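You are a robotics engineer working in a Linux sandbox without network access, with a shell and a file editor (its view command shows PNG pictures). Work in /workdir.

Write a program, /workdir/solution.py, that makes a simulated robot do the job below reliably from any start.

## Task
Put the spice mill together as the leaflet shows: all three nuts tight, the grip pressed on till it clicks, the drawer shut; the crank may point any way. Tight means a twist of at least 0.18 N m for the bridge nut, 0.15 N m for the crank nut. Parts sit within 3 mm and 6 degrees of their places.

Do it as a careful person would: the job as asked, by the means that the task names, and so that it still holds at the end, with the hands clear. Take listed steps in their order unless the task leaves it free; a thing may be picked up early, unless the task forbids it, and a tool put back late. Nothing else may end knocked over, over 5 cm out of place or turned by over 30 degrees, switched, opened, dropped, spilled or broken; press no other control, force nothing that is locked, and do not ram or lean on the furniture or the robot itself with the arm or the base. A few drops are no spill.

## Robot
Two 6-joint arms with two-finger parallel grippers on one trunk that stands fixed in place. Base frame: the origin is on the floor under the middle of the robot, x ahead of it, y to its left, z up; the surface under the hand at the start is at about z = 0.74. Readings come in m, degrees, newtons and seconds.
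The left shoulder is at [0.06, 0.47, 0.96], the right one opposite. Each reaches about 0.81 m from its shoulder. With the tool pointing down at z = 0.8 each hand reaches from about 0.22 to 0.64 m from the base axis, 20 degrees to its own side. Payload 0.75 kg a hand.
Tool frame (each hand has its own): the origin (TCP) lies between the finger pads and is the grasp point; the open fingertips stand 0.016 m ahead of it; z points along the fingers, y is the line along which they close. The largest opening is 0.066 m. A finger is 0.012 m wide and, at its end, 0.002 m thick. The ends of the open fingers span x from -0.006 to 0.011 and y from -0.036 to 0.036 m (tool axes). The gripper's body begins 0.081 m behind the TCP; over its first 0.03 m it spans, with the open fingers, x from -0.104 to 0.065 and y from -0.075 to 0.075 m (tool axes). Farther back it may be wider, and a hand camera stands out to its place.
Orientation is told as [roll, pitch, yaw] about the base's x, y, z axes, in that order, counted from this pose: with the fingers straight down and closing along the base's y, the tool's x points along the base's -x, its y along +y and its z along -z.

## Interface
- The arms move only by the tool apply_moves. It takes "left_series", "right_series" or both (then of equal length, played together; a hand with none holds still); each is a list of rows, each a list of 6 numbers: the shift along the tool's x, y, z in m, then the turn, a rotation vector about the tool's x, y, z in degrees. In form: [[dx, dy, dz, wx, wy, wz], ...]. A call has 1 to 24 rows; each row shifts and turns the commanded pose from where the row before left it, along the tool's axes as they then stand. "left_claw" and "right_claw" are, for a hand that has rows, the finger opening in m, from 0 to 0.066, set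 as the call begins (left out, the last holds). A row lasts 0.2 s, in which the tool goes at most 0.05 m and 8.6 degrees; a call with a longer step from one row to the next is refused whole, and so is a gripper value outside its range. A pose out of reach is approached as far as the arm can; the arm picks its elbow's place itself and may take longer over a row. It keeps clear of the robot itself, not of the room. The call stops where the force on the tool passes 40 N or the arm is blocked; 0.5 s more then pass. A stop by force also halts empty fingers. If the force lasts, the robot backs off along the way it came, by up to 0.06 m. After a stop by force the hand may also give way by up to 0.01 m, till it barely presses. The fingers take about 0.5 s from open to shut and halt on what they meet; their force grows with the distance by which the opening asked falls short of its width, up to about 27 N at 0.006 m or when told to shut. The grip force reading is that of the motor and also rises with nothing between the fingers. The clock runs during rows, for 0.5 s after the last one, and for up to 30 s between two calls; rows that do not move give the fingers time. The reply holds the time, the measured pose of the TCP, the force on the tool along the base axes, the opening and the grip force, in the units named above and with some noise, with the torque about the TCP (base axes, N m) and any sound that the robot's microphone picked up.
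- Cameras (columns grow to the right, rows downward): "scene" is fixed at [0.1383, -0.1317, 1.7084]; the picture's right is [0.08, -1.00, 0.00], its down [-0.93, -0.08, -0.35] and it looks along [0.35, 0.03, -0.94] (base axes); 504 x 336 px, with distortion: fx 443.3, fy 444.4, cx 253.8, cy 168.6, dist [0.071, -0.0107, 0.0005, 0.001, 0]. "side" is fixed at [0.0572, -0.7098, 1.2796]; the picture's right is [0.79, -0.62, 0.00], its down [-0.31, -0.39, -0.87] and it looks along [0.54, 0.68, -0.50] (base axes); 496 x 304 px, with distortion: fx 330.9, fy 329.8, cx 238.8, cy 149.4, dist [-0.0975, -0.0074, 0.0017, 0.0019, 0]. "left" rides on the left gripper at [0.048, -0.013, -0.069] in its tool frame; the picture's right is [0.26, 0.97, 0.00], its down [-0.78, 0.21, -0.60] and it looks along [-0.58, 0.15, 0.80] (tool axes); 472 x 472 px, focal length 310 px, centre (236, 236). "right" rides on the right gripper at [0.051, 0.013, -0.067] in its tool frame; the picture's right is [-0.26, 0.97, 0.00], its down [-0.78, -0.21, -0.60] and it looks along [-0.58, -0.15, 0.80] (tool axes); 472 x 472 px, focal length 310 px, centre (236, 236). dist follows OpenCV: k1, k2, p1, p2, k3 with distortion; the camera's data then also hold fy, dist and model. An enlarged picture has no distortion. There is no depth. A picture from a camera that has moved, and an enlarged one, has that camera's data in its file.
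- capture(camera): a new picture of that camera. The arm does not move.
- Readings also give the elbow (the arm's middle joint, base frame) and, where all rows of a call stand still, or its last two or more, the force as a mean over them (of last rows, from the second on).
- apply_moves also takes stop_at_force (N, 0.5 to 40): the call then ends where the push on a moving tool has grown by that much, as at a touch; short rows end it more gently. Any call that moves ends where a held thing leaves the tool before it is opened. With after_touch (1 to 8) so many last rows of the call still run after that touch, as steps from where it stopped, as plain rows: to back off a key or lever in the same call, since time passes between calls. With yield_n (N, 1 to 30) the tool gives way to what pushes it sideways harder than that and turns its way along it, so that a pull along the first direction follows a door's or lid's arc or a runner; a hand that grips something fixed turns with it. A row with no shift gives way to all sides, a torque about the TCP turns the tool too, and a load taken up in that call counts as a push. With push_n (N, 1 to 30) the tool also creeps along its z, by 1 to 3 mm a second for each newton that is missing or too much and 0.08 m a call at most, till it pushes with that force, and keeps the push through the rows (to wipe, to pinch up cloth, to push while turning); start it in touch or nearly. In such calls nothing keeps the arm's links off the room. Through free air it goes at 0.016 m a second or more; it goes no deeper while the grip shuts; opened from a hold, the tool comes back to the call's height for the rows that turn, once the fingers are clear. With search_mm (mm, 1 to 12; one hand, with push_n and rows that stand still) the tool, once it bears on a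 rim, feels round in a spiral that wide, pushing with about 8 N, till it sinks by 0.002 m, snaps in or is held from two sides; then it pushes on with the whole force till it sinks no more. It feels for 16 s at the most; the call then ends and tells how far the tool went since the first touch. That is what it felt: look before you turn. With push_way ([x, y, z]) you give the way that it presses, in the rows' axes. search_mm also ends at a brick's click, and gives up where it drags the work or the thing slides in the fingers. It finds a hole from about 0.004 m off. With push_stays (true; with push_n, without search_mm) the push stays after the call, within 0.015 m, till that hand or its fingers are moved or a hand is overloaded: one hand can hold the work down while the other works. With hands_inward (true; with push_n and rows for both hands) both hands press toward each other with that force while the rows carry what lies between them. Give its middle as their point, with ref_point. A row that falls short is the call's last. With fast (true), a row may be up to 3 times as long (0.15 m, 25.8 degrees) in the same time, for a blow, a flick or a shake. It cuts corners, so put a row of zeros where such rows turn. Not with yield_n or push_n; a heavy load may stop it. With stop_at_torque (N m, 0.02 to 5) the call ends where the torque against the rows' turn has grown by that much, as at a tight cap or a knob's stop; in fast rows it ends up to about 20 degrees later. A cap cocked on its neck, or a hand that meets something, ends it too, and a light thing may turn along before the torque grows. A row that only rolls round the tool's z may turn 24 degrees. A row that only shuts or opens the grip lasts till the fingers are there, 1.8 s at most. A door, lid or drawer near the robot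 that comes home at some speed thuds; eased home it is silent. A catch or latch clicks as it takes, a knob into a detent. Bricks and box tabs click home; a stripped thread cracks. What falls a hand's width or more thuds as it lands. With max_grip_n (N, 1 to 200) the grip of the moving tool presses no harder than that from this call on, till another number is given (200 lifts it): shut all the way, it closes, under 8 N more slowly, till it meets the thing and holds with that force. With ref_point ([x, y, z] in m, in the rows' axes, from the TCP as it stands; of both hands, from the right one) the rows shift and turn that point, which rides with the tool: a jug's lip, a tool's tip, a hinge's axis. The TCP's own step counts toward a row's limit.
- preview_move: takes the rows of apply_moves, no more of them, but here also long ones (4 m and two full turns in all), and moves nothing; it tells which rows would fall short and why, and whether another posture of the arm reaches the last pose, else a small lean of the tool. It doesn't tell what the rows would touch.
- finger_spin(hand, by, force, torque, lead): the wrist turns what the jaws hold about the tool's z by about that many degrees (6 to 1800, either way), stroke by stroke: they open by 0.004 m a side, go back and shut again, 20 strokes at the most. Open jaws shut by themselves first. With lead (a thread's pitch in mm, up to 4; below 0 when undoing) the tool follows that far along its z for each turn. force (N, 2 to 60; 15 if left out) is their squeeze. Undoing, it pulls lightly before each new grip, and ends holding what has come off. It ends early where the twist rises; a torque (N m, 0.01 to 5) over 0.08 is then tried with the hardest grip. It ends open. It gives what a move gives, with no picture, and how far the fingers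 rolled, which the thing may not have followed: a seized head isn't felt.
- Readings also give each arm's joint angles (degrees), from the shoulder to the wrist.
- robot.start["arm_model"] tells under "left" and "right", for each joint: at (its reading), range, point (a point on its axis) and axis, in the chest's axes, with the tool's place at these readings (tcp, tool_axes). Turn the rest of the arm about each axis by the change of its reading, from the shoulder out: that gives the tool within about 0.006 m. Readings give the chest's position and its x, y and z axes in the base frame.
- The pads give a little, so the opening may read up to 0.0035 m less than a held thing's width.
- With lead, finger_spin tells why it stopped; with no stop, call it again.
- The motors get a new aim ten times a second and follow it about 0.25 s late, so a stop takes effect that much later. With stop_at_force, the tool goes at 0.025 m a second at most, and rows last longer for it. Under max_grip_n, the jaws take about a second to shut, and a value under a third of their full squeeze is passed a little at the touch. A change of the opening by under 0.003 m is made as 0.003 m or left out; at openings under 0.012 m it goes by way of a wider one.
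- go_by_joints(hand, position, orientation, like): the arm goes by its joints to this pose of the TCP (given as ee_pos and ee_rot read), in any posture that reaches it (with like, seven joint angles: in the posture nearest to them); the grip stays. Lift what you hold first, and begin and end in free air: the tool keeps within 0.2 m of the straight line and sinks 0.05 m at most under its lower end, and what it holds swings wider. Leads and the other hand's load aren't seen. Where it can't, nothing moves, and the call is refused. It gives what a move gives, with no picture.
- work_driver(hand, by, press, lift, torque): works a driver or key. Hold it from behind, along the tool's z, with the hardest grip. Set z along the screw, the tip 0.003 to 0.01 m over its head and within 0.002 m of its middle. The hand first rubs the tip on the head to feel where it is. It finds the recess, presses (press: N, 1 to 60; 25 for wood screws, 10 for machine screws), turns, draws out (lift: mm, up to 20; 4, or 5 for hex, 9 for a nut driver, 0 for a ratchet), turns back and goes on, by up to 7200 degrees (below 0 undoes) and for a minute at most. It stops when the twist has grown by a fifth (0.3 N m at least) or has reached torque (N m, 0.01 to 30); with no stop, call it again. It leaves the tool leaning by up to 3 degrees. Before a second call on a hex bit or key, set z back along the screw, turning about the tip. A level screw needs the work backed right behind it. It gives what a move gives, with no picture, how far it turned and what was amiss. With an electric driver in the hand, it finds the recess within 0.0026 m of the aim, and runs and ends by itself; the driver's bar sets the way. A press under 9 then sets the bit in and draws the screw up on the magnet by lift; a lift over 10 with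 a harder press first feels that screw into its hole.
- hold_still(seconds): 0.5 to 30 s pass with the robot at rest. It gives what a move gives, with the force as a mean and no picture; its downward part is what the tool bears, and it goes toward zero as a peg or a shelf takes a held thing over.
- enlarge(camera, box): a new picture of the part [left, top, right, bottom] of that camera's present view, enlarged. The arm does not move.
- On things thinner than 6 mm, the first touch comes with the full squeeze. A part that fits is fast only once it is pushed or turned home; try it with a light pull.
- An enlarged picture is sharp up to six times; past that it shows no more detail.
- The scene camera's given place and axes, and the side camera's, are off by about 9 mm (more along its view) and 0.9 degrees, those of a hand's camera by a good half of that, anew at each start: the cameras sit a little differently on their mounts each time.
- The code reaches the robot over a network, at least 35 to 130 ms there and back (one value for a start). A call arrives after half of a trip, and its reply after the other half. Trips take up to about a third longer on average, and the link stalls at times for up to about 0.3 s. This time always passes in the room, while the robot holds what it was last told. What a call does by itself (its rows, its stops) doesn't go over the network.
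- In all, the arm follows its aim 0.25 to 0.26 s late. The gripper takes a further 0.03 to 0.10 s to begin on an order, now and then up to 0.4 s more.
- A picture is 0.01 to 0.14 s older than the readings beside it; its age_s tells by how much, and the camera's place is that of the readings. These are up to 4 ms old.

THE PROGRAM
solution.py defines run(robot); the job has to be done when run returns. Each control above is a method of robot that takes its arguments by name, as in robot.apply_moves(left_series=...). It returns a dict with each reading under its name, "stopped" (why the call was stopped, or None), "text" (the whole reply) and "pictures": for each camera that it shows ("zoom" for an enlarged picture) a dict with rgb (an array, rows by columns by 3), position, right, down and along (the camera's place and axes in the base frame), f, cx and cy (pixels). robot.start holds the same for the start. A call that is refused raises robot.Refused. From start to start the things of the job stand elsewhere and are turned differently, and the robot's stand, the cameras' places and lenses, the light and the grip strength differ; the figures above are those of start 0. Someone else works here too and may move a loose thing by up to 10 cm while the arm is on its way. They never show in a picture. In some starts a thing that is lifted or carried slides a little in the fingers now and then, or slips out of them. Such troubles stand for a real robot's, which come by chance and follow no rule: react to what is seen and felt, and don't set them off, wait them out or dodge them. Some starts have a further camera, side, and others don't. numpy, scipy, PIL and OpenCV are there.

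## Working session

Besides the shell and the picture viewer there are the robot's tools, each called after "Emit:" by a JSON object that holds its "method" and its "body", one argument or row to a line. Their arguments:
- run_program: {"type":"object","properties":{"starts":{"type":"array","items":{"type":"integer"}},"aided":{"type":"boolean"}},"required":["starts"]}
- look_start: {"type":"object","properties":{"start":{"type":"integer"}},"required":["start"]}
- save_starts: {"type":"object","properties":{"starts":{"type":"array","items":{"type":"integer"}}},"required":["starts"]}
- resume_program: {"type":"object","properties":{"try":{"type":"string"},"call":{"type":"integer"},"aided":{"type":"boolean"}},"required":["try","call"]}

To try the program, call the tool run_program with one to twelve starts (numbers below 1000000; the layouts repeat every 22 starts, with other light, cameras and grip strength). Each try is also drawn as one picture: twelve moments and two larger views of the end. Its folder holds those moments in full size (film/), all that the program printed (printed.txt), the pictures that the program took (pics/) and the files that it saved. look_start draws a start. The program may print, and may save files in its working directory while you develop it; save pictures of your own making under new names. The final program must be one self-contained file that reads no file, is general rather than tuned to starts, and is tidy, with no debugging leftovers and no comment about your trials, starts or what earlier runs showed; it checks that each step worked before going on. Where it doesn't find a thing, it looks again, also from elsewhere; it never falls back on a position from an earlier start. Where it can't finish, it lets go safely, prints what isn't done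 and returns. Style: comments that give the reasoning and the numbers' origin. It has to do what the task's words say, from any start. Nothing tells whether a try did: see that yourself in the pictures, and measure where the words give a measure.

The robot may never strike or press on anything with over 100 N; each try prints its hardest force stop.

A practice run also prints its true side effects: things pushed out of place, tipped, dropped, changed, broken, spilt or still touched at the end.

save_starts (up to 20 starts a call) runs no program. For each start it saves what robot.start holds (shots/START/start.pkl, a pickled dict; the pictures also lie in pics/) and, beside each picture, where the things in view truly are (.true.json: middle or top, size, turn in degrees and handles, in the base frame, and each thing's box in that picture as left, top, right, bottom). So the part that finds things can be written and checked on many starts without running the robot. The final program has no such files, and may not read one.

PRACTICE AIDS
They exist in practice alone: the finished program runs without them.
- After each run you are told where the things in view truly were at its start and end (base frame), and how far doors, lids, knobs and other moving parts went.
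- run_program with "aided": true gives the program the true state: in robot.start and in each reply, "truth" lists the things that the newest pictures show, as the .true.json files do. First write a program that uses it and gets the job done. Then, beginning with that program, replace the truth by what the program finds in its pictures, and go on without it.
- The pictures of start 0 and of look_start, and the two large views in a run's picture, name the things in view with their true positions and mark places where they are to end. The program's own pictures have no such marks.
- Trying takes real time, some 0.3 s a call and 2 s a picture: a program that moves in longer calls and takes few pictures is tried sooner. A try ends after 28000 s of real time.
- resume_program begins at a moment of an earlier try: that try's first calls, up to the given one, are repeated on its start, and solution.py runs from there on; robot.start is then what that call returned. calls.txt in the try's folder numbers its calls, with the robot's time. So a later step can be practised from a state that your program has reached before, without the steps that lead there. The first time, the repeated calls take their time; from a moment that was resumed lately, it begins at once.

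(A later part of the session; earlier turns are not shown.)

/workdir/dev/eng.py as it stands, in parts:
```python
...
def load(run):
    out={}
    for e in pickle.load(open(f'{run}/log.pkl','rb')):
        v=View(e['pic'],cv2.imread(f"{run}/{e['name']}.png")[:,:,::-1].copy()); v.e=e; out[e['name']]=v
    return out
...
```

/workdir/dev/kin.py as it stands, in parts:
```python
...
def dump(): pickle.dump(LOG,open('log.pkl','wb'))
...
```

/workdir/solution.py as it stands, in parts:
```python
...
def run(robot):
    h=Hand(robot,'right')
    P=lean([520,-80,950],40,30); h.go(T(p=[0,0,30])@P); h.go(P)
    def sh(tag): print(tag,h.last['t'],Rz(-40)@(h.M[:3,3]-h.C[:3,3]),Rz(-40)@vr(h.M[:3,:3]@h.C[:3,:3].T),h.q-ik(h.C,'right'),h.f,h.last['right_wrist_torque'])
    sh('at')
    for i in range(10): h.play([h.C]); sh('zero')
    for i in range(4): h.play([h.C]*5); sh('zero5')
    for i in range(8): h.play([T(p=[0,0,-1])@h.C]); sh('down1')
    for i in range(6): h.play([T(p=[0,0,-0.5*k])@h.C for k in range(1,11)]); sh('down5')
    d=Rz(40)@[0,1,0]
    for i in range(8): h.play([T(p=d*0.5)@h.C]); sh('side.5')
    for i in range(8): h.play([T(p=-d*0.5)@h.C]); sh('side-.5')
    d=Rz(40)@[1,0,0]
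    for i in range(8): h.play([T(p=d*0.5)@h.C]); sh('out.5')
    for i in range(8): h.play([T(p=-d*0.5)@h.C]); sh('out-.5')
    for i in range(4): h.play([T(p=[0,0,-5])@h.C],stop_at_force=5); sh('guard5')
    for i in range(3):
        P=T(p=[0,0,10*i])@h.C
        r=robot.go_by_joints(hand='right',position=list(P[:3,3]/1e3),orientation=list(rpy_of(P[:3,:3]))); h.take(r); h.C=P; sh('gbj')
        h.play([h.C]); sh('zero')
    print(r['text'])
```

```bash
mkdir -p /workdir/src && cd /workdir
cat > src/00_head.py <<'E'
"""Puts the spice mill together with two ViperX arms.

Lengths are in mm and angles in degrees.  Poses are 4 x 4 matrices in the mill's frame: the origin lies on the
table under the spindle, x points to the mill's back and z up.
"""
import time

import cv2
import numpy as np
from scipy.optimize import least_squares
from scipy.spatial.transform import Rotation


class Trouble(Exception):
    """A step did not work; the text says which."""


# ---------------------------------------------------------------------------------------------------------------
# Poses
# ---------------------------------------------------------------------------------------------------------------

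def pose(R=None, p=(0, 0, 0)):
    M = np.eye(4)
    M[:3, 3] = p
    if R is not None:
        M[:3, :3] = R
    return M


def shift(x=0.0, y=0.0, z=0.0):
    return pose(None, (x, y, z))


def turn(axis, angle):
    """The turn about the x (0), y (1) or z (2) axis."""
    c, s = np.cos(np.radians(angle)), np.sin(np.radians(angle))
    i, j = (axis + 1) % 3, (axis + 2) % 3
    M = np.eye(4)
    M[i, i], M[i, j], M[j, i], M[j, j] = c, -s, s, c
    return M


def inv(M):
    return pose(M[:3, :3].T, -M[:3, :3].T @ M[:3, 3])


def apply(M, points):
    return np.asarray(points) @ M[:3, :3].T + M[:3, 3]


def from_vector(v):
    """Six numbers, a shift and a rotation vector, as a pose."""
    return pose(Rotation.from_rotvec(np.radians(v[3:6])).as_matrix(), v[:3])


def to_vector(M):
    return np.r_[M[:3, 3], np.degrees(Rotation.from_matrix(M[:3, :3]).as_rotvec())]


def gap(A, B):
    """The shift and the turn that lead from pose A to pose B, along the outer axes."""
    return to_vector(pose(B[:3, :3] @ A[:3, :3].T, B[:3, 3] - A[:3, 3]))


def moved(A, v):
    """Pose A shifted, and turned about its own origin, along the outer axes."""
    return pose(from_vector(v)[:3, :3] @ A[:3, :3], A[:3, 3] + v[:3])


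def heading(v):
    return np.degrees(np.arctan2(v[1], v[0]))


def wrap(angle, period=360):
    return (angle + period / 2) % period - period / 2


def slant(M):
    """The angle between a pose's z axis and the vertical."""
    return np.degrees(np.arccos(np.clip(M[2, 2], -1, 1)))


def lean(point, azimuth, tilt):
    """The tool at a point, its fingers tilted from straight down toward an azimuth and closing level."""
    return shift(*point) @ turn(2, azimuth) @ turn(1, 180 - tilt)


norm = np.linalg.norm
E
cat > src/10_shapes.py <<'E'
# ---------------------------------------------------------------------------------------------------------------
# Shapes.  The sizes were measured by fitting these models to close pictures from several sides.
# ---------------------------------------------------------------------------------------------------------------

def circle(r, n=40, centre=(0, 0)):
    a = np.arange(n) * 2 * np.pi / n
    return np.c_[centre[0] + r * np.cos(a), centre[1] + r * np.sin(a)]


def oblong(x0, x1, y0, y1, r=0, n=4):
    """A rectangle with corners of radius r."""
    if r == 0:
        return np.array([[x1, y1], [x0, y1], [x0, y0], [x1, y0]], float)
    centres = ((x1 - r, y1 - r), (x0 + r, y1 - r), (x0 + r, y0 + r), (x1 - r, y0 + r))
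    arcs = [np.radians(90 * k + np.linspace(0, 90, n + 1)) for k in range(4)]
    return np.vstack([np.c_[x + r * np.cos(a), y + r * np.sin(a)] for (x, y), a in zip(centres, arcs)])


def star(outer, inner, n=48):
    """An outline with six lobes."""
    a = np.arange(n) * 2 * np.pi / n
    r = (outer + inner) / 2 + (outer - inner) / 2 * np.cos(6 * a)
    return np.c_[r * np.cos(a), r * np.sin(a)]


def level(outline, z):
    return np.c_[outline, np.full(len(outline), z)]


def prism(outline, z0, z1):
    middle = np.tile(outline.mean(0), (len(outline), 1))
    return np.array([level(middle, z0), level(outline, z0), level(outline, z1), level(middle, z1)])


def lathe(profile, n=40, centre=(0, 0)):
    return np.array([level(circle(r, n, centre), z) for r, z in profile])


class Shape:
    """A surface of lofts (stacks of outlines), with rims: further outlines that are seen from above."""

    def __init__(self, lofts, rims=()):
        points, quads, edges, sides = [], [], [], []
        n_points = n_quads = 0
        for loft in lofts:
            k, n, _ = loft.shape
            i = n_points + np.arange(k * n).reshape(k, n)
            j = np.roll(i, -1, 1)
            face = n_quads + np.arange((k - 1) * n).reshape(k - 1, n)
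            points.append(loft.reshape(-1, 3))
            quads.append(np.stack([i[:-1], j[:-1], j[1:], i[1:]], -1).reshape(-1, 4))
            edges += [np.stack(pair, -1).reshape(-1, 2) for pair in ((i[1:-1], j[1:-1]), (i[:-1], i[1:]))]
            sides += [np.stack(pair, -1).reshape(-1, 2)
                      for pair in ((face[:-1], face[1:]), (np.roll(face, 1, 1), face))]
            n_points += k * n
            n_quads += face.size
        quads = np.vstack(quads)
        corner = np.vstack(points)[quads]
        normal = np.cross(corner[:, 2] - corner[:, 0], corner[:, 3] - corner[:, 1])
        normal /= norm(normal, axis=1)[:, None] + 1e-12
        normals = [normal[np.vstack(sides)]]
        # A bend of over 50 degrees shows as a line even where both of its faces are seen.
        sharp = [(normals[0][:, 0] * normals[0][:, 1]).sum(1) < 0.65]
        for rim in rims:
            i = n_points + np.arange(len(rim))
            points.append(rim)
            edges.append(np.c_[i, np.roll(i, -1)])
            normals.append(np.tile([0, 0, 1.0], (len(rim), 2, 1)))
            sharp.append(np.ones(len(rim), bool))
            n_points += len(rim)
        self.points, self.edges = np.vstack(points), np.vstack(edges)
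        self.normals, self.sharp = np.vstack(normals), np.concatenate(sharp)
        self.triangles = np.vstack([quads[:, [0, 1, 2]], quads[:, [0, 2, 3]]])
        self.middle = (self.points.min(0) + self.points.max(0)) / 2
        self.radius = norm(self.points - self.middle, axis=1).max()


PORCH, TOP, STUD_Y, STUD_TIP, RECESS = 7.5, 73.5, 48, 129.7, 62.0     # heights on the mill, and its studs


def mill_shape():
    lofts = [prism(oblong(-48, 48, -60, 60, 6), 58, TOP), prism(oblong(-84, 56, -66, 66, 6), 0, PORCH),
             prism(oblong(-42, 42, 30, 46), PORCH, 42), prism(oblong(-42, 42, -46, -30), PORCH, 42),
             prism(oblong(-42, 42, -46, 46), 42, 58)]
    rims = [level(circle(21.5), TOP)]
    for side in (-1, 1):
        stud = (0, side * STUD_Y)
        lofts.append(prism(circle(6.1, 6, stud), TOP, TOP + 4.2))
        lofts.append(lathe([(3, TOP + 4.2), (3, STUD_TIP - 1), (2.1, STUD_TIP), (0, STUD_TIP)], 24, stud))
        rims.append(level(circle(3.5, 24, (-72, side * 56.2)), PORCH + 0.5))
    return Shape(lofts, rims)


def drawer_shape():
    """The origin is under the middle of the box; the knob is toward -x."""
    outer, inner = oblong(-30, 36, -28, 28), oblong(-30, 32, -24, 24)
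    box = np.array([level(outer * 0, 0), level(outer, 0), level(outer, 30), level(inner, 30), level(inner, 4),
                    level(inner * 0, 4)])
    knob = lathe([(4.5, 0), (4.5, 8), (8.6, 10), (8.6, 15), (5.6, 18), (0, 18)], 24)
    return Shape([box, prism(oblong(-36, -30, -29, 29), 0, 30), apply(shift(-36, 0, 15.5) @ turn(1, -90), knob)])


def finger_shapes(grow=0.0):
    """Both fingers when shut, in the tool's frame: wedges that taper to the tip."""
    g = grow
    tip = np.array([[5.6 + g, -g], [5.6 + g, 0.2 + g], [-4.8 - g, 0.2 + g], [-4.8 - g, -g]])
    root = np.array([[15.3 + g, 5 - g if g else 24.7], [15.3 + g, 24.8 + g], [-22.8 - g, 14 + g], [-22.8 - g, 5 - g]])
    loft = np.array([level(root, -35), level(tip, 16 + g), level(np.tile(tip.mean(0), (4, 1)), 16 + g)])
    return Shape([loft]), Shape([(loft * [1, -1, 1])[:, ::-1]])


GRIP_PROFILE = [(8.1, 0), (8.4, 3), (8.7, 6), (9.9, 9), (10.9, 12), (12, 15), (12.9, 18), (13.4, 21), (13.3, 24),
                (12.3, 27), (9.7, 30), (5.9, 32)]
HOPPER_PROFILE = [(27, 0), (26.7, 5), (24.9, 10), (26.7, 13), (28.4, 16), (30.4, 20), (31.7, 24), (33.1, 28), (34, 34)]

# A part's origin is at the foot of its axis as it stands in the mill; the spindle's is under its cone.
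SHAPES = {
    'mill': mill_shape(),
    'block': Shape([prism(oblong(-35, 35, -35, 35, 6), 0, 18)]),
    'drawer': drawer_shape(),
    'spindle': Shape([lathe([(0, -11), (3.5, -11), (3.5, 0), (13, 0), (13, 2), (6.5, 19), (5, 19), (5, 84), (3, 84),
                             (3, 105), (2.1, 106), (0, 106)], 32)]),
    'ring': Shape([lathe([(15, 0), (21, 0), (21, 26), (17, 26), (15, 0)])]),
    'hopper': Shape([lathe([(21.5, 10), (21.5, 0), *HOPPER_PROFILE, (31.4, 34), (26, 20), (21.5, 10)], 48)]),
    'bridge': Shape([prism(oblong(-60, 60, -12, 12, 11, 6), 0, 14)],
                    [level(circle(r, 24, (x, 0)), 14) for r, x in ((3.7, -STUD_Y), (5.5, 0), (3.7, STUD_Y))]),
    'nut': Shape([lathe([(0, 0), (7, 0), (7, 4), (13, 4), (13, 16), (0, 16)])], [level(circle(3.5, 24), 16)]),
    'crank': Shape([prism(circle(11), 0, 11.5), prism(oblong(8, 79, -7, 7, 6.5), 0, 9.5),
                    prism(circle(3.1, 24, (70, 0)), 9.5, 24.5)], [level(circle(3.4, 24), 11.5)]),
    'cap': Shape([prism(circle(7), 0, 4), np.array([level(star(*r), z) for r, z in (
        ((0, 0), 4), ((12.5, 10.7), 4), ((12.5, 10.7), 15), ((9.7, 8.3), 18), ((0, 0), 18))])]),
    'grip': Shape([lathe([(0, 0), *GRIP_PROFILE, (0, 33)], 32)]),
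}
FINGERS, FINGER_MASKS = finger_shapes(), finger_shapes(0.8)
E
cat > src/20_vision.py <<'E'
# ---------------------------------------------------------------------------------------------------------------
# Seeing: a shape's edges are drawn into a picture and its pose is moved till they lie on the picture's edges
# ---------------------------------------------------------------------------------------------------------------

def camera_pose(picture):
    u, _, vt = np.linalg.svd(np.array([picture['right'], picture['down'], picture['along']]).T)
    return pose(u @ vt, np.asarray(picture['position']) * 1e3)


class View:
    """A picture without distortion, with the camera's pose and the things (shape, pose) that block its sight."""

    def __init__(self, picture, camera, blockers=()):
        self.rgb, self.camera, self.blockers = picture['rgb'], camera, list(blockers)
        self.f, self.centre = picture['f'], np.array([picture['cx'], picture['cy']]) - 0.5
        self.image = cv2.GaussianBlur(self.rgb.astype(np.float32), (0, 0), 0.7)
        self.size = np.array(self.rgb.shape[1::-1])
        self.maps = {}

    def pixels(self, points):
        p = apply(inv(self.camera), points)
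        return self.centre + self.f * p[..., :2] / np.maximum(p[..., 2:], 1)

    def hidden(self, points, things):
        """Which points lie over 1 mm behind a face of one of the things."""
        eye = self.camera[:3, 3]
        distance = norm(points - eye, axis=1)[:, None]
        rays = ((points - eye) / distance).astype(np.float32)
        hidden = np.zeros(len(points), bool)
        for shape, M in things:
            near = norm(np.cross(rays, apply(M, shape.middle) - eye), axis=1) < shape.radius
            if near.any():
                t = (apply(M, shape.points) - eye)[shape.triangles]
                volume = (np.cross(t[:, 0], t[:, 1]) * t[:, 2]).sum(1)
                t, volume = t[volume < -1e-3], volume[volume < -1e-3, None]
                a, b, c = (rays[near] @ (np.cross(t[:, i - 2], t[:, i - 1]) / volume).T.astype(np.float32)
                           for i in range(3))
                hidden[near] |= ((a >= 0) & (b >= 0) & (c >= 0) & ((a + b + c) * (distance[near] - 1) > 1)).any(1)
        return hidden

    def outline(self, shape, M, others=(), spacing=5):
        """Points a few pixels apart on the edges that are in sight, and the edges' normals in the picture."""
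        a, b = shape.points[shape.edges[:, 0]], shape.points[shape.edges[:, 1]]
        facing = ((apply(inv(M), self.camera[:3, 3]) - a)[:, None] * shape.normals).sum(2) > 0
        keep = (facing[:, 0] != facing[:, 1]) | (shape.sharp & facing[:, 0])
        a, b = apply(M, a[keep]), apply(M, b[keep])
        keep = np.minimum(*((p - self.camera[:3, 3]) @ self.camera[:3, 2] for p in (a, b))) > 5
        a, b = a[keep], b[keep]
        along = self.pixels(b) - self.pixels(a)
        length = np.minimum(norm(along, axis=1), 1500)
        total = np.r_[0, np.cumsum(length)]
        at = np.arange(spacing / 2, total[-1], spacing)
        e = np.searchsorted(total, at, side='right') - 1
        points = a[e] + (b[e] - a[e]) * ((at - total[e]) / length[e])[:, None]
        u = self.pixels(points)
        keep = ((u > 3) & (u < self.size - 4)).all(1)
        keep[keep] = ~self.hidden(points[keep], [(shape, M), *others, *self.blockers])
        along = along[e[keep]] / norm(along[e[keep]], axis=1)[:, None]
        return points[keep], np.c_[along[:, 1], -along[:, 0]]

    def nearest_edges(self, u, normals, reach):
        """How far along each normal the likeliest edge lies, and how clear it is (0 to 1)."""
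        steps = np.arange(-reach - 2, reach + 3, dtype=np.float32)
        line = u[:, None] + steps[None, :, None] * normals[:, None]
        colour = 0
        for aside in (-1.2, 0, 1.2):
            at = (line + aside * normals[:, None, ::-1] * [-1, 1]).astype(np.float32)
            colour = colour + cv2.remap(self.image, at[..., 0], at[..., 1], cv2.INTER_LINEAR,
                                        borderMode=cv2.BORDER_REPLICATE) / 3
        change = colour[:, 2:] - colour[:, :-2]
        grey = change.mean(2, keepdims=True)
        # A change of hue counts for more than one of brightness, which shadows also make.
        strength = np.sqrt(grey[..., 0] ** 2 + 3 * ((change - grey) ** 2).sum(2))
        before, here, after = strength[:, :-2], strength[:, 1:-1], strength[:, 2:]
        peak = (here >= before) & (here > after)
        offset = steps[2:-2] + np.where(peak, 0.5 * (before - after) / np.minimum(before - 2 * here + after, -1e-6), 0)
        contrast = here / (colour[:, 2:-2].mean(2) + 20)
        clear = peak * np.clip((contrast - 0.02) / 0.12, 0, 1) * (1 + np.minimum(contrast, 1)) / 1.3
        best = np.arange(len(u)), (clear * np.exp(-0.5 * (offset / (0.6 * reach)) ** 2)).argmax(1)
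        return offset[best], np.minimum(clear[best], 1)

    def edge_maps(self, step):
        """How well an edge of each of eight directions fits at every step-th pixel; 0 on average by chance."""
        if step not in self.maps:
            small = cv2.GaussianBlur(self.image, (0, 0), 0.6 * step)[::step, ::step]
            grey = small.mean(2, keepdims=True)
            channels = np.concatenate([grey, 1.7 * (small - grey)], 2)
            gx, gy = (cv2.Sobel(channels, cv2.CV_32F, *d) / 4 / (grey + 20) for d in ((1, 0), (0, 1)))
            xx, xy, yy = (gx * gx).sum(2), (gx * gy).sum(2), (gy * gy).sum(2)
            strength, angle = np.clip((np.sqrt(xx + yy) - 0.03) / 0.15, 0, 1), 0.5 * np.arctan2(2 * xy, xx - yy)
            self.maps[step] = np.array([strength * (np.cos(angle - i * np.pi / 8) ** 8 - 0.27) / 0.73
                                        for i in range(8)], np.float32)
        return self.maps[step]

    def slide(self, shape, M, reach, others=(), step=2):
        """Slides a shape across the picture by up to reach (mm).  Gives the best match and the pose there."""
        points, normals = self.outline(shape, M, others, 6)
        if len(points) < 8:
            return 0.0, M
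        scale = ((points - self.camera[:3, 3]) @ self.camera[:3, 2]).mean() / self.f
        r = int(reach / scale / step) + 1
        maps = np.pad(self.edge_maps(step), ((0, 0), (r + 1, r + 1), (r + 1, r + 1)))
        match = np.zeros((2 * r + 1, 2 * r + 1), np.float32)
        directions = np.round(np.arctan2(normals[:, 1], normals[:, 0]) / (np.pi / 8)).astype(int) % 8
        for (x, y), i in zip(np.round(self.pixels(points) / step).astype(int) + 1, directions):
            match += maps[i, y:y + 2 * r + 1, x:x + 2 * r + 1]
        y, x = np.unravel_index(match.argmax(), match.shape)
        return match.max() / len(points), shift(*(self.camera[:3, :2] @ [x - r, y - r] * step * scale)) @ M


class Fit:
    """A pose that was found; the share of the edges that were seen there, their number, and the pose's weight."""

    def __init__(self, M, score, count, weight):
        self.pose, self.score, self.count, self.weight = M, score, count, weight


def fit(sights, start, expected, sigma, frame, others=(), reaches=(10, 6, 4, 3, 2, 2)):
    """Fits one pose to sights: (view, shape, the shape's offset from that pose).

    The pose is held toward the expected one; sigma is its spread along and about the axes of frame.
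    """
    M, prior = start, np.diag(1 / np.asarray(sigma, float) ** 2)
    for reach in reaches:
        slopes, offsets, clears = [], [], []
        for view, shape, offset in sights:
            points, normals = view.outline(shape, M @ offset, others)
            if len(points):
                found, clear = view.nearest_edges(view.pixels(points), normals, reach)
                p = apply(inv(view.camera), points)
                slope = np.c_[normals, -(normals * p[:, :2]).sum(1) / p[:, 2]] * view.f / p[:, 2:]
                slope = slope @ view.camera[:3, :3].T @ frame[:3, :3]
                slopes.append(np.c_[slope, np.radians(np.cross(apply(inv(frame), points), slope))])
                offsets.append(found)
                clears.append(clear)
        if not slopes:
            return Fit(M, 0.0, 0, np.zeros((6, 6)))
        J, found, clear = np.vstack(slopes), np.concatenate(offsets), np.concatenate(clears)
        strayed = to_vector(inv(frame) @ M @ inv(expected) @ frame)
        # A wide search also takes wrong edges, so it is trusted less.
        trust = min(1.0, (3 / reach) ** 2)
        w = clear * trust
        for _ in range(8):
            weight = J.T @ (J * w[:, None])
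            step = np.linalg.solve(weight + prior, J.T @ (w * found) - prior @ strayed)
            rest = found - J @ step
            w = clear * trust / (1 + (rest / (0.25 * reach)) ** 2) ** 2
        M = frame @ from_vector(step) @ inv(frame) @ M
    return Fit(M, float((clear * (abs(rest) < 1)).mean()), len(rest), weight)


def locate(view, shape, expected, sigma, frame=None, others=(), guesses=None, reach=None, keep=2):
    """Finds a shape in one view: slides each guess into place, then fits the best of them."""
    frame = pose(None, apply(expected, shape.middle)) if frame is None else frame
    reach = 3 * max(sigma[:3]) if reach is None else reach
    slid = sorted((view.slide(shape, M, reach, others) for M in guesses or [expected]), key=lambda s: -s[0])
    fits = [fit([(view, shape, np.eye(4))], M, expected, sigma, frame, others) for _, M in slid[:keep]]
    return max(fits, key=lambda f: f.score)
E
cat > src/30_arm.py <<'E'
# ---------------------------------------------------------------------------------------------------------------
# The arms.  The links' lengths and the joints' ranges are those of robot.start["arm_model"].
# ---------------------------------------------------------------------------------------------------------------

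SHOULDERS = {'left': np.array([60, 470, 960.0]), 'right': np.array([60, -470, 960.0])}
UPPER_ARM, ELBOW_KINK, FOREARM, HAND = np.hypot(60, 300), np.degrees(np.arctan2(60, 300)), 300, 200
# The ranges less a margin for sag and corrections; elbow and wrist also keep away from straight.
LOWEST, HIGHEST = np.array([-120, -95, 28, -150, 14, -168]), np.array([120, 67, 165, 150, 122, 168])
OPEN = 66


def forward(q, side):
    """The pose that the robot reads at joint angles q, in its base frame."""
    return (shift(*SHOULDERS[side]) @ turn(2, q[0]) @ turn(1, q[1]) @ shift(60, 0, 300) @ turn(1, q[2])
            @ shift(z=FOREARM) @ turn(2, q[3]) @ turn(1, q[4]) @ turn(2, q[5]) @ shift(z=HAND))


def inverse(M, side):
    """The joint angles for such a pose, elbow up; the elbow is straight where the pose is out of reach."""
    wrist = M[:3, 3] - HAND * M[:3, 2] - SHOULDERS[side]
    bend = np.arccos(np.clip((wrist @ wrist - UPPER_ARM ** 2 - FOREARM ** 2) / (2 * UPPER_ARM * FOREARM), -1, 1))
    q1, q3 = heading(wrist), np.degrees(bend) + ELBOW_KINK
    q2 = (heading((wrist[2], norm(wrist[:2]))) - ELBOW_KINK
          - heading((UPPER_ARM + FOREARM * np.cos(bend), FOREARM * np.sin(bend))))
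    W = (turn(2, q1) @ turn(1, q2 + q3)).T @ pose(M[:3, :3])
    return np.array([q1, q2, q3, heading(W[:2, 2]), slant(W), heading((-W[2, 0], W[2, 1]))])


class Arm:
    """One arm with its gripper and camera.

    The true tool pose is base @ forward(read angles + offsets) @ tool; calibration finds all three.  Moves are
    always counted from the pose that is read, so whatever the last move fell short by is made up in the next.
    """

    def __init__(self, robot, side):
        self.robot, self.side = robot, side
        self.base, self.offsets, self.tool = np.eye(4), np.zeros(6), np.eye(4)
        self.held = None
        self.take(robot.start)
        self.mount = inv(self.reading) @ camera_pose(robot.start['pictures'][side])
        self.eye = self.mount
        self.lens = robot.start['pictures'][side]

    def take(self, reply):
        R = Rotation.from_euler('xyz', reply[self.side + '_ee_rot'], degrees=True).as_matrix() @ np.diag([-1, 1, -1])
        self.reading = pose(R, np.array(reply[self.side + '_ee_pos']) * 1e3)
        self.width = reply[self.side + '_gripper_width'] * 1e3
        self.force = np.array(reply[self.side + '_ft_force'], float)
        self.torque = np.array(reply[self.side + '_wrist_torque'], float)
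        self.reply = reply

    def pose_at(self, q):
        return self.base @ forward(q + self.offsets, self.side) @ self.tool

    def joints_for(self, P):
        return inverse(inv(self.base) @ P @ inv(self.tool), self.side) - self.offsets

    @property
    def joints(self):
        return inverse(self.reading, self.side)

    @property
    def pose(self):
        return self.pose_at(self.joints)

    @property
    def shoulder(self):
        return apply(self.base, SHOULDERS[self.side])

    def margin(self, P):
        """How many degrees the joints have to spare at a pose."""
        q = self.joints_for(P)
        return min((q - LOWEST).min(), (HIGHEST - q).min())

    def play(self, readings, claw=None, **options):
        """Moves through poses as the robot would read them.  Tells whether the move ran to its end."""
        for first in range(0, len(readings), 24):
            last, rows = self.reading, []
            for M in readings[first:first + 24]:
                row = to_vector(inv(last) @ M)
                # What the arm lags by comes on top of the first row, which must stay within a row's limits.
                row /= max(1, norm(row[:3]) / 48, norm(row[3:]) / 8.4)
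                rows.append([float(v) for v in (*row[:3] / 1e3, *row[3:])])
                last = last @ from_vector(row)
            order = {self.side + '_series': rows, **options}
            if claw is not None:
                order[self.side + '_claw'] = float(np.clip(claw, 0, OPEN)) / 1e3
            self.take(self.robot.apply_moves(**order))
            if self.reply['stopped']:
                return False
        return True

    def follow(self, poses, claw=None, **options):
        return self.play([forward(self.joints_for(P), self.side) for P in poses], claw, **options)

    def line(self, P, step=12.0, claw=None, **options):
        """Goes straight to a pose in rows of about step."""
        start = self.pose
        way = gap(start, P)
        n = int(max(norm(way[:3]) / step, norm(way[3:]) / min(step, 6))) + 1
        return self.follow([moved(start, way * (i + 1) / n) for i in range(n)], claw, **options)

    def swing(self, q, claw=None):
        """Goes to joint angles, turning all joints evenly; it starts and ends softly."""
        start = self.joints
        probe = [forward(start + (q - start) * t, self.side) for t in np.linspace(0, 1, 9)]
        ways = np.array([gap(a, b) for a, b in zip(probe, probe[1:])])
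        n = int(8 * max(norm(ways[:, :3], axis=1).max() / 40, norm(ways[:, 3:], axis=1).max() / 7)) + 3
        speed = np.r_[0.3, np.ones(n - 2), 0.3]
        return self.play([forward(start + (q - start) * t, self.side) for t in np.cumsum(speed) / speed.sum()], claw)

    def jaws(self, width, **options):
        self.play([self.reading] * 2, width, **options)

    def settle(self, P, within=0.4, above=1.0, tries=10):
        """Creeps to a pose through the joints' friction.  It nears the height from above, where the lag is least."""
        for _ in range(tries):
            way = gap(self.pose, P)
            if norm(way[:2]) < within and abs(way[2]) < above and norm(way[3:]) < 0.7:
                return True
            way[2] *= 0.7 if way[2] < 0 else 1
            self.line(moved(self.pose, way), 1.5)
        return False

    def fingers(self, tool, shapes=FINGER_MASKS):
        return [(shape, tool @ shift(y=side * self.width / 2)) for shape, side in zip(shapes, (1, -1))]

    def look(self, at=None, size=None):
        """A view from the hand's camera; with a point, enlarged to about size (mm) around it."""
        if at is None:
            picture = self.robot.capture(camera=self.side)['pictures'][self.side]
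        else:
            whole = View(self.lens, self.pose @ self.eye)
            half = np.clip(0.5 * size * whole.f / norm(at - whole.camera[:3, 3]), 45, whole.size.min() / 2)
            u = np.clip(whole.pixels(at), half, whole.size - half)
            box = [int(v) for v in (*(u - half), *(u + half))]
            picture = self.robot.enlarge(camera=self.side, box=box)['pictures']['zoom']
        self.reading = camera_pose(picture) @ inv(self.mount)
        view = View(picture, self.pose @ self.eye, self.fingers(self.pose))
        view.joints = self.joints
        return view

    def find_eye(self):
        """Finds how the camera really sits on the hand, from the fingers' outlines at three openings."""
        sights = []
        for width in (26, 45, OPEN):
            self.jaws(width)
            view = self.look()
            view.camera, view.blockers = self.mount, []
            sights += [(view, shape, offset) for shape, offset in self.fingers(np.eye(4), FINGERS)]
        # The mount is off by up to 10 mm, mostly along the view, and by about half a degree.
        fits = [fit(sights, shift(*self.mount[:3, 2] * depth), np.eye(4), (3, 3, 6, 0.4, 0.4, 0.4), self.mount,
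                    reaches=(30, 20, 14, 10, 6, 4, 3, 2, 2)) for depth in (-9, -3, 3, 9)]
        best = max(fits, key=lambda f: f.score)
        self.eye = inv(best.pose) @ self.mount
        return best.score
E
cat > build.py <<'E'
#!/usr/bin/env python
import sys,glob
src='\n\n'.join(open(f).read() for f in sorted(glob.glob('/workdir/src/*.py')))
open('/workdir/dev/sol.py','w').write(src)
if len(sys.argv)>1:
    src+='\n\n'+open('/workdir/dev/hooks.py').read()
    if sys.argv[1]!='dev': src+='\n\n'+open(sys.argv[1]).read()
open('/workdir/solution.py','w').write(src)
E
chmod +x build.py; ./build.py; python - <<'E'
import sys; sys.path.insert(0,'dev')
from sol import *
import pickle
s=pickle.load(open('shots/4/start.pkl','rb'))
print(s['pictures']['left']['position'],s['pictures']['left']['right'], s['pictures']['scene'].keys())
print(s['arm_model']['left'] if isinstance(s['arm_model'],dict) else None)
class R: start=s
a=Arm(R,'left'); print(a.joints,s['left_joint angles'],abs(a.pose-a.reading).max(),a.mount)
for i in range(20):
    s=pickle.load(open(f'shots/{i}/start.pkl','rb')); p=s['pictures']['scene']; print(i,np.round(p['position'],2),np.round(p['along'],2),round(p['f']),s['chest position'])
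E
```

```text
[0.2971 0.0599 1.0774] [-0.2507  0.9679  0.015 ] dict_keys(['position', 'right', 'down', 'along', 'f', 'cx', 'cy', 'fy', 'dist', 'model', 'age_s', 'rgb'])
{'at': [54.36, 27.74, 0.0, 60.44, 0.01, 92.87, 54.07], 'range': [[-175.0, 175.0], [-104.0, 70.0], [0.0, 0.0], [2.0, 178.0], [-175.0, 175.0], [-105.0, 126.0], [-175.0, 175.0]], 'point': [[0.06, 0.47, -0.0481], [0.06, 0.47, 0.0], [0.06, 0.47, 0.0], [0.1721, 0.3137, 0.2378], [0.2886, 0.1512, 0.2441], [0.3468, 0.07, 0.2473], [0.3457, 0.0716, 0.1425]], 'axis': [[0.0, 0.0, -1.0], [0.8127, 0.5827, 0.0], [0.0, 0.0, 0.0], [0.8127, 0.5827, 0.0], [-0.5824, 0.8123, -0.0316], [0.8127, 0.5827, -0.0002], [0.011, -0.015, 0.9998]], 'slides': [False, False, False, False, False, False, False], 'tcp': [0.3447, 0.073, 0.0476], 'tool_axes': [[-0.9999, 0.0041, 0.0102], [0.0043, 0.9999, 0.0149], [-0.0102, 0.0149, -0.9998]]}
[-5.43873999e+01  2.76783389e+01  6.04565433e+01  4.01616693e-02
  9.29460249e+01 -5.41810016e+01] [54.4, 27.7, 0.0, 60.4, 0.0, 92.9, 54.1] 1.1368683772161603e-13 [[ 2.54224440e-01 -7.75713204e-01 -5.77614889e-01  4.81826607e+01]
 [ 9.67141098e-01  2.05653494e-01  1.49481558e-01 -1.20755973e+01]
 [ 2.83370241e-03 -5.96636963e-01  8.02506264e-01 -6.94974903e+01]
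 [ 0.00000000e+00  0.00000000e+00  0.00000000e+00  1.00000000e+00]]
0 [ 0.14 -0.13  1.71] [ 0.35  0.03 -0.94] 443 [0.0001, -0.0001, 0.9601]
1 [-0.08 -0.05  2.11] [ 0.3   0.04 -0.95] 443 [0.0001, 0.0, 0.9599]
2 [ 0.27 -0.16  1.81] [ 0.22  0.08 -0.97] 379 [-0.0001, 0.0001, 0.9598]
3 [ 0.26 -0.1   1.82] [ 0.2   0.04 -0.98] 384 [0.0, 0.0001, 0.9599]
4 [ 0.31 -0.12  1.8 ] [ 0.2   0.14 -0.97] 396 [0.0, 0.0001, 0.9602]
5 [ 0.2  -0.13  1.78] [ 0.18  0.26 -0.95] 395 [0.0002, -0.0001, 0.9599]
6 [ 0.11 -0.21  1.76] [ 0.23  0.26 -0.94] 329 [0.0001, -0.0, 0.9599]
7 [0.05 0.32 2.03] [ 0.28 -0.22 -0.93] 443 [-0.0002, -0.0001, 0.9599]
8 [0.32 0.23 1.76] [ 0.14 -0.21 -0.97] 348 [0.0, -0.0002, 0.9599]
9 [0.14 0.07 1.81] [ 0.24 -0.05 -0.97] 327 [0.0, -0.0001, 0.9602]
10 [0.29 0.13 1.83] [ 0.19 -0.1  -0.98] 361 [0.0, 0.0001, 0.96]
11 [ 0.17 -0.08  1.81] [ 0.18 -0.02 -0.98] 349 [-0.0, -0.0, 0.9601]
12 [ 0.25 -0.02  1.86] [ 0.13 -0.03 -0.99] 325 [-0.0001, 0.0002, 0.9603]
13 [ 0.17 -0.16  1.89] [ 0.23  0.05 -0.97] 395 [-0.0001, -0.0, 0.9601]
14 [ 0.46 -0.07  2.16] [-0.05  0.12 -0.99] 443 [0.0001, -0.0, 0.96]
15 [ 0.39 -0.12  1.88] [-0.03  0.06 -1.  ] 403 [0.0, -0.0, 0.96]
16 [0.28 0.19 1.77] [ 0.15 -0.18 -0.97] 358 [0.0, -0.0001, 0.96]
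17 [0.68 0.04 1.79] [-0.33  0.03 -0.94] 374 [0.0002, -0.0, 0.9601]
18 [0.37 0.19 1.86] [ 0.05 -0.23 -0.97] 371 [0.0001, -0.0, 0.96]
19 [-0.07  0.12  2.18] [ 0.3  -0.07 -0.95] 443 [-0.0002, 0.0001, 0.9601]
```

```bash
cd /workdir && cat > src/50_survey.py <<'E'
# ---------------------------------------------------------------------------------------------------------------
# The overview: finding things in the scene camera's picture
# ---------------------------------------------------------------------------------------------------------------

TABLE_Z = 740
WORK_AREA = (150, 790, -520, 520)       # x and y in the base frame: all that the arms can reach of the table


def overview(robot, corners):
    """One sharp picture without distortion of the scene within some corners (base frame), joined from enlargements."""
    lens = robot.start['pictures']['scene']
    p = apply(inv(camera_pose(lens)), corners)
    p = p[:, :2] / p[:, 2:]
    r2, (k1, k2) = (p ** 2).sum(1, keepdims=True), lens.get('dist', (0, 0))[:2]
    u = p * (1 + k1 * r2 + k2 * r2 ** 2) * lens['f'] + (lens['cx'], lens['cy'])
    size = np.array(lens['rgb'].shape[1::-1])
    low, high = np.maximum(u.min(0), 0), np.minimum(u.max(0), size)
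    tile = size // 4                    # four times enlarged, a pixel is about 0.7 mm
    last = np.clip(high - tile, 0, size - tile)
    first = np.minimum(low, last)
    counts = np.ceil((last - first) / (tile - 8)).astype(int) + 1
    tiles = [robot.enlarge(camera='scene', box=[int(x), int(y), int(x + tile[0]), int(y + tile[1])])['pictures']['zoom']
             for x in np.linspace(first[0], last[0], counts[0]) for y in np.linspace(first[1], last[1], counts[1])]
    f = tiles[0]['f']
    spans = np.array([[(np.array(corner) - (t['cx'], t['cy'])) * f / t['f']
                       for corner in ((0, 0), t['rgb'].shape[1::-1])] for t in tiles])
    origin = spans[:, 0].min(0)
    size = tuple(int(v) for v in spans[:, 1].max(0) - origin)
    total, weight = 0, 1e-6
    for t, span in zip(tiles, spans):
        k = f / t['f']
        to_whole = np.c_[np.eye(2) * k, span[0] - origin + (k - 1) / 2]
        inside = cv2.distanceTransform(np.pad(np.ones(np.subtract(t['rgb'].shape[:2], 2), np.uint8), 1), cv2.DIST_C, 3)
        share = cv2.warpAffine(inside, to_whole, size)[..., None]
        total = total + share * cv2.warpAffine(t['rgb'], to_whole, size, flags=cv2.INTER_CUBIC)
        weight = weight + share
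    return dict(tiles[0], rgb=(total / weight).astype(np.uint8), cx=-origin[0], cy=-origin[1])
E
cat > dev/hooks.py <<'E'
import pickle
np.set_printoptions(precision=2,suppress=True,linewidth=200)
E
cat > /tmp/x.py <<'E'
def run(robot):
    arms=[Arm(robot,s) for s in ('left','right')]
    for a,s in zip(arms,(1,-1)): a.swing(np.array([20*s,-20,97,0,100,0.]))
    x0,x1,y0,y1=WORK_AREA
    t=time.time()
    p=overview(robot,[[x,y,740] for x in (x0,(x0+x1)/2,x1) for y in (y0,0,y1)])
    r=robot.capture(camera='scene')
    pickle.dump((p,r['truth'],r['pictures']['scene']),open('over.pkl','wb'))
    cv2.imwrite('over.png',p['rgb'][:,:,::-1]); print(p['rgb'].shape,time.time()-t,[a.joints for a in arms])
    print([round(a.find_eye(),2) for a in arms],time.time()-t)
E
./build.py /tmp/x.py
```

```text
(no output)
```

Emit:
{"method": "run_program", "body": {
  "starts": [7],
  "aided": true
}}

```text
start 7: the program ran to its end; ended at 18 s after 35 calls; force stops 0; side effects: none; picture: runs/011_start7/film.png
truly, at the start (base frame, m): spice drawer middle [0.34, 0.215, 0.756], turned -114.0 degrees; burr spindle middle [0.464, 0.175, 0.805], turned -62.0 degrees; ring burr middle [0.612, 0.211, 0.753], turned -141.0 degrees; copper hopper middle [0.409, 0.334, 0.757], turned 35.0 degrees; mill bridge middle [0.354, 0.094, 0.747], turned -125.0 degrees; mill crank middle [0.463, -0.111, 0.752], turned -61.0 degrees; bridge nut middle [0.516, -0.204, 0.748], turned 15.0 degrees; bridge nut middle [0.323, -0.095, 0.748], turned 31.0 degrees; crank nut middle [0.326, -0.146, 0.749], turned -9.0 degrees; crank grip middle [0.372, -0.243, 0.752], turned -90.0 degrees; spindle block middle [0.464, 0.175, 0.749], turned -62.0 degrees
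truly, at the end (base frame, m): spice drawer middle [0.34, 0.215, 0.756], turned -114.0 degrees; burr spindle middle [0.464, 0.175, 0.805], turned -62.0 degrees; ring burr middle [0.612, 0.211, 0.753], turned -141.0 degrees; copper hopper middle [0.409, 0.334, 0.757], turned 35.0 degrees; mill bridge middle [0.354, 0.094, 0.747], turned -125.0 degrees; mill crank middle [0.463, -0.111, 0.752], turned -61.0 degrees; bridge nut middle [0.516, -0.204, 0.748], turned 15.0 degrees; bridge nut middle [0.323, -0.095, 0.748], turned 31.0 degrees; crank nut middle [0.326, -0.146, 0.749], turned -9.0 degrees; crank grip middle [0.372, -0.243, 0.752], turned -90.0 degrees; drip dish middle [0.337, 0.59, 0.748], turned -90.0 degrees; steel infuser middle [0.447, 0.56, 0.763], turned -90.0 degrees; small oak shelf middle [0.439, 0.71, 0.747], turned -90.0 degrees; cacao vial middle [0.527, -0.67, 0.784], turned -69.0 degrees; tank lid middle [0.322, 0.77, 0.753], turned -90.0 degrees; water tank middle [0.577, 0.64, 0.791], turned -90.0 degrees
(1290, 1553, 3) 9.551104307174683 [array([ 20.97, -19.05,  97.  ,  -0.85,  99.67,   0.83]), array([-21.03, -19.36,  97.19,   1.07,  99.48,  -0.95])]
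[0.94, 0.98] 17.672809839248657
```

View /workdir/runs/011_start7/over.png

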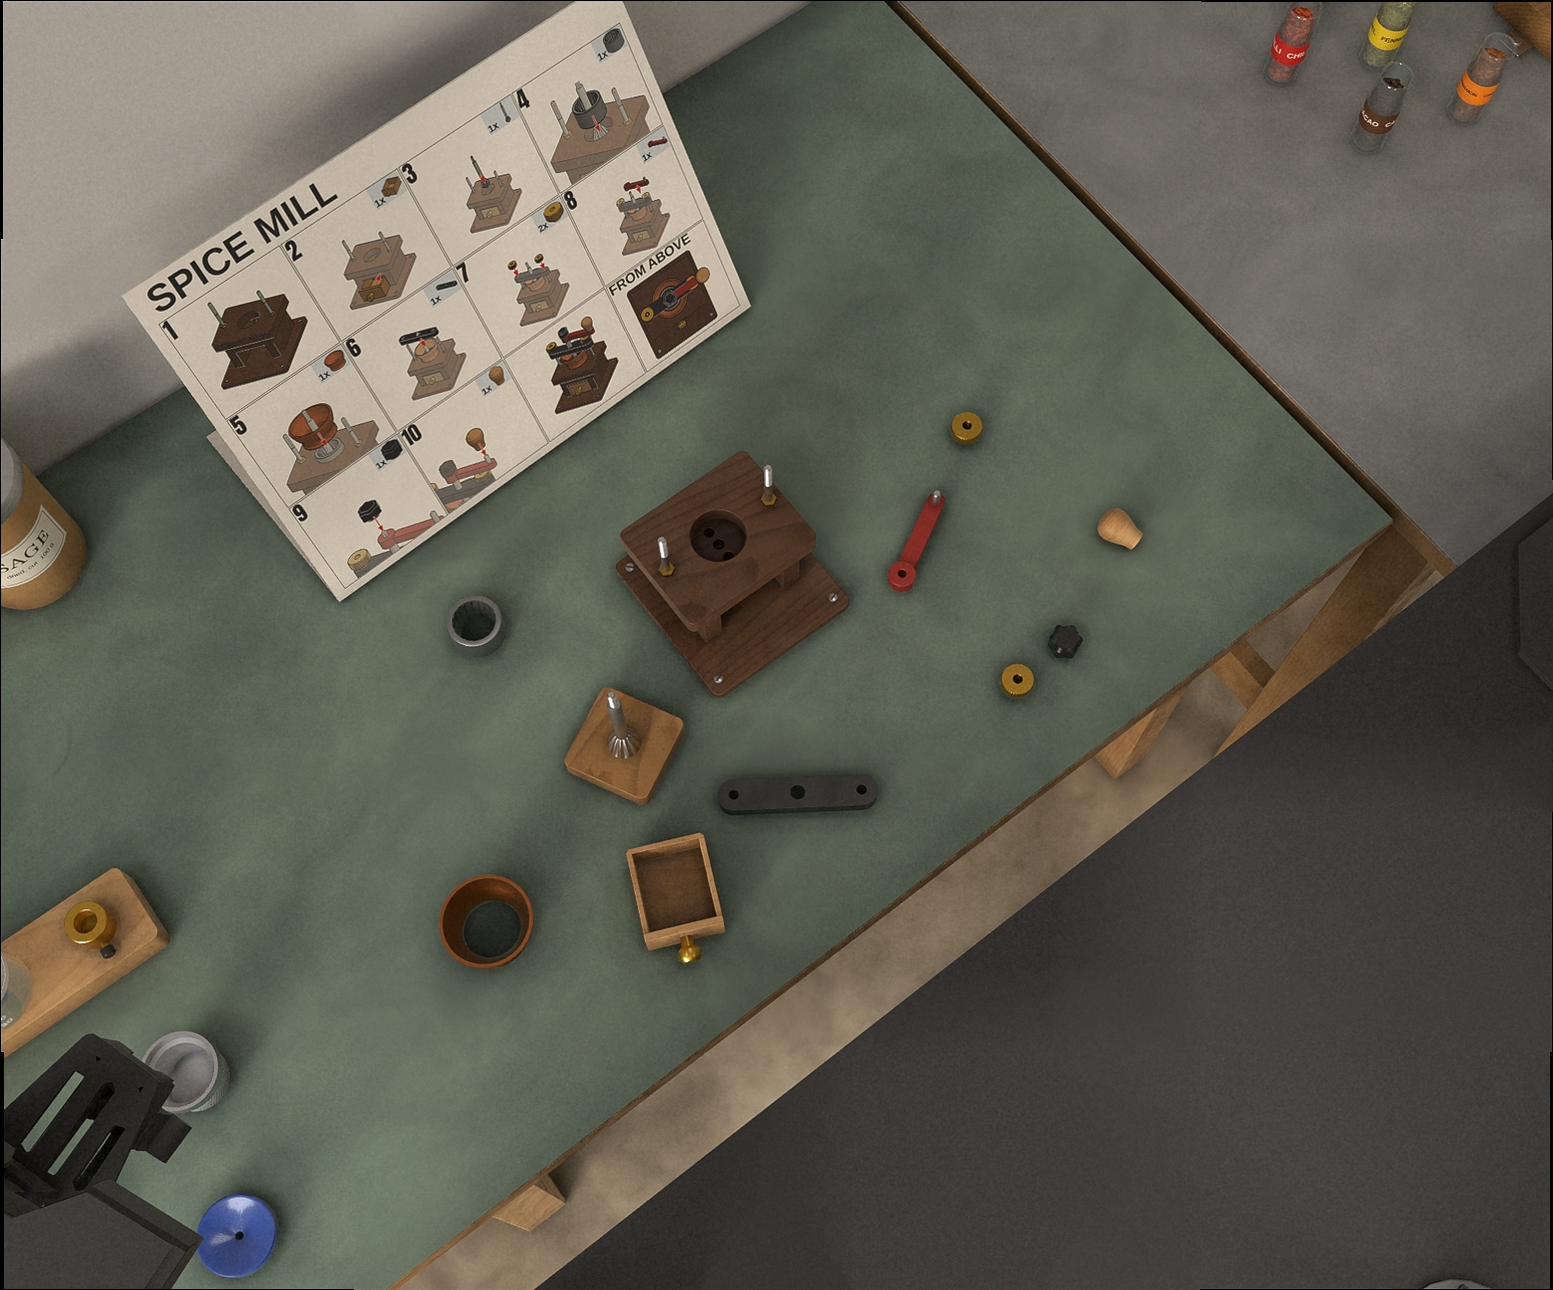

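```bash
cd /workdir && cat runs/011_start7/calls.txt | head -40 | tr '\n' ';'
```

```text
1 3.6 s apply_moves;2 7.4 s apply_moves;3 7.4 s enlarge;4 7.5 s enlarge;5 7.5 s enlarge;6 7.6 s enlarge;7 7.6 s enlarge;8 7.7 s enlarge;9 7.8 s enlarge;10 7.8 s enlarge;11 7.9 s enlarge;12 7.9 s enlarge;13 8.0 s enlarge;14 8.1 s enlarge;15 8.1 s enlarge;16 8.2 s enlarge;17 8.2 s enlarge;18 8.3 s enlarge;19 8.4 s enlarge;20 8.5 s enlarge;21 8.5 s enlarge;22 8.6 s enlarge;23 9.6 s capture;24 10.8 s apply_moves;25 10.9 s capture;26 12.1 s apply_moves;27 12.1 s capture;28 13.4 s apply_moves;29 13.5 s capture;30 15.0 s apply_moves;31 15.1 s capture;32 16.5 s apply_moves;33 16.5 s capture;34 17.7 s apply_moves;35 17.7 s capture;
```

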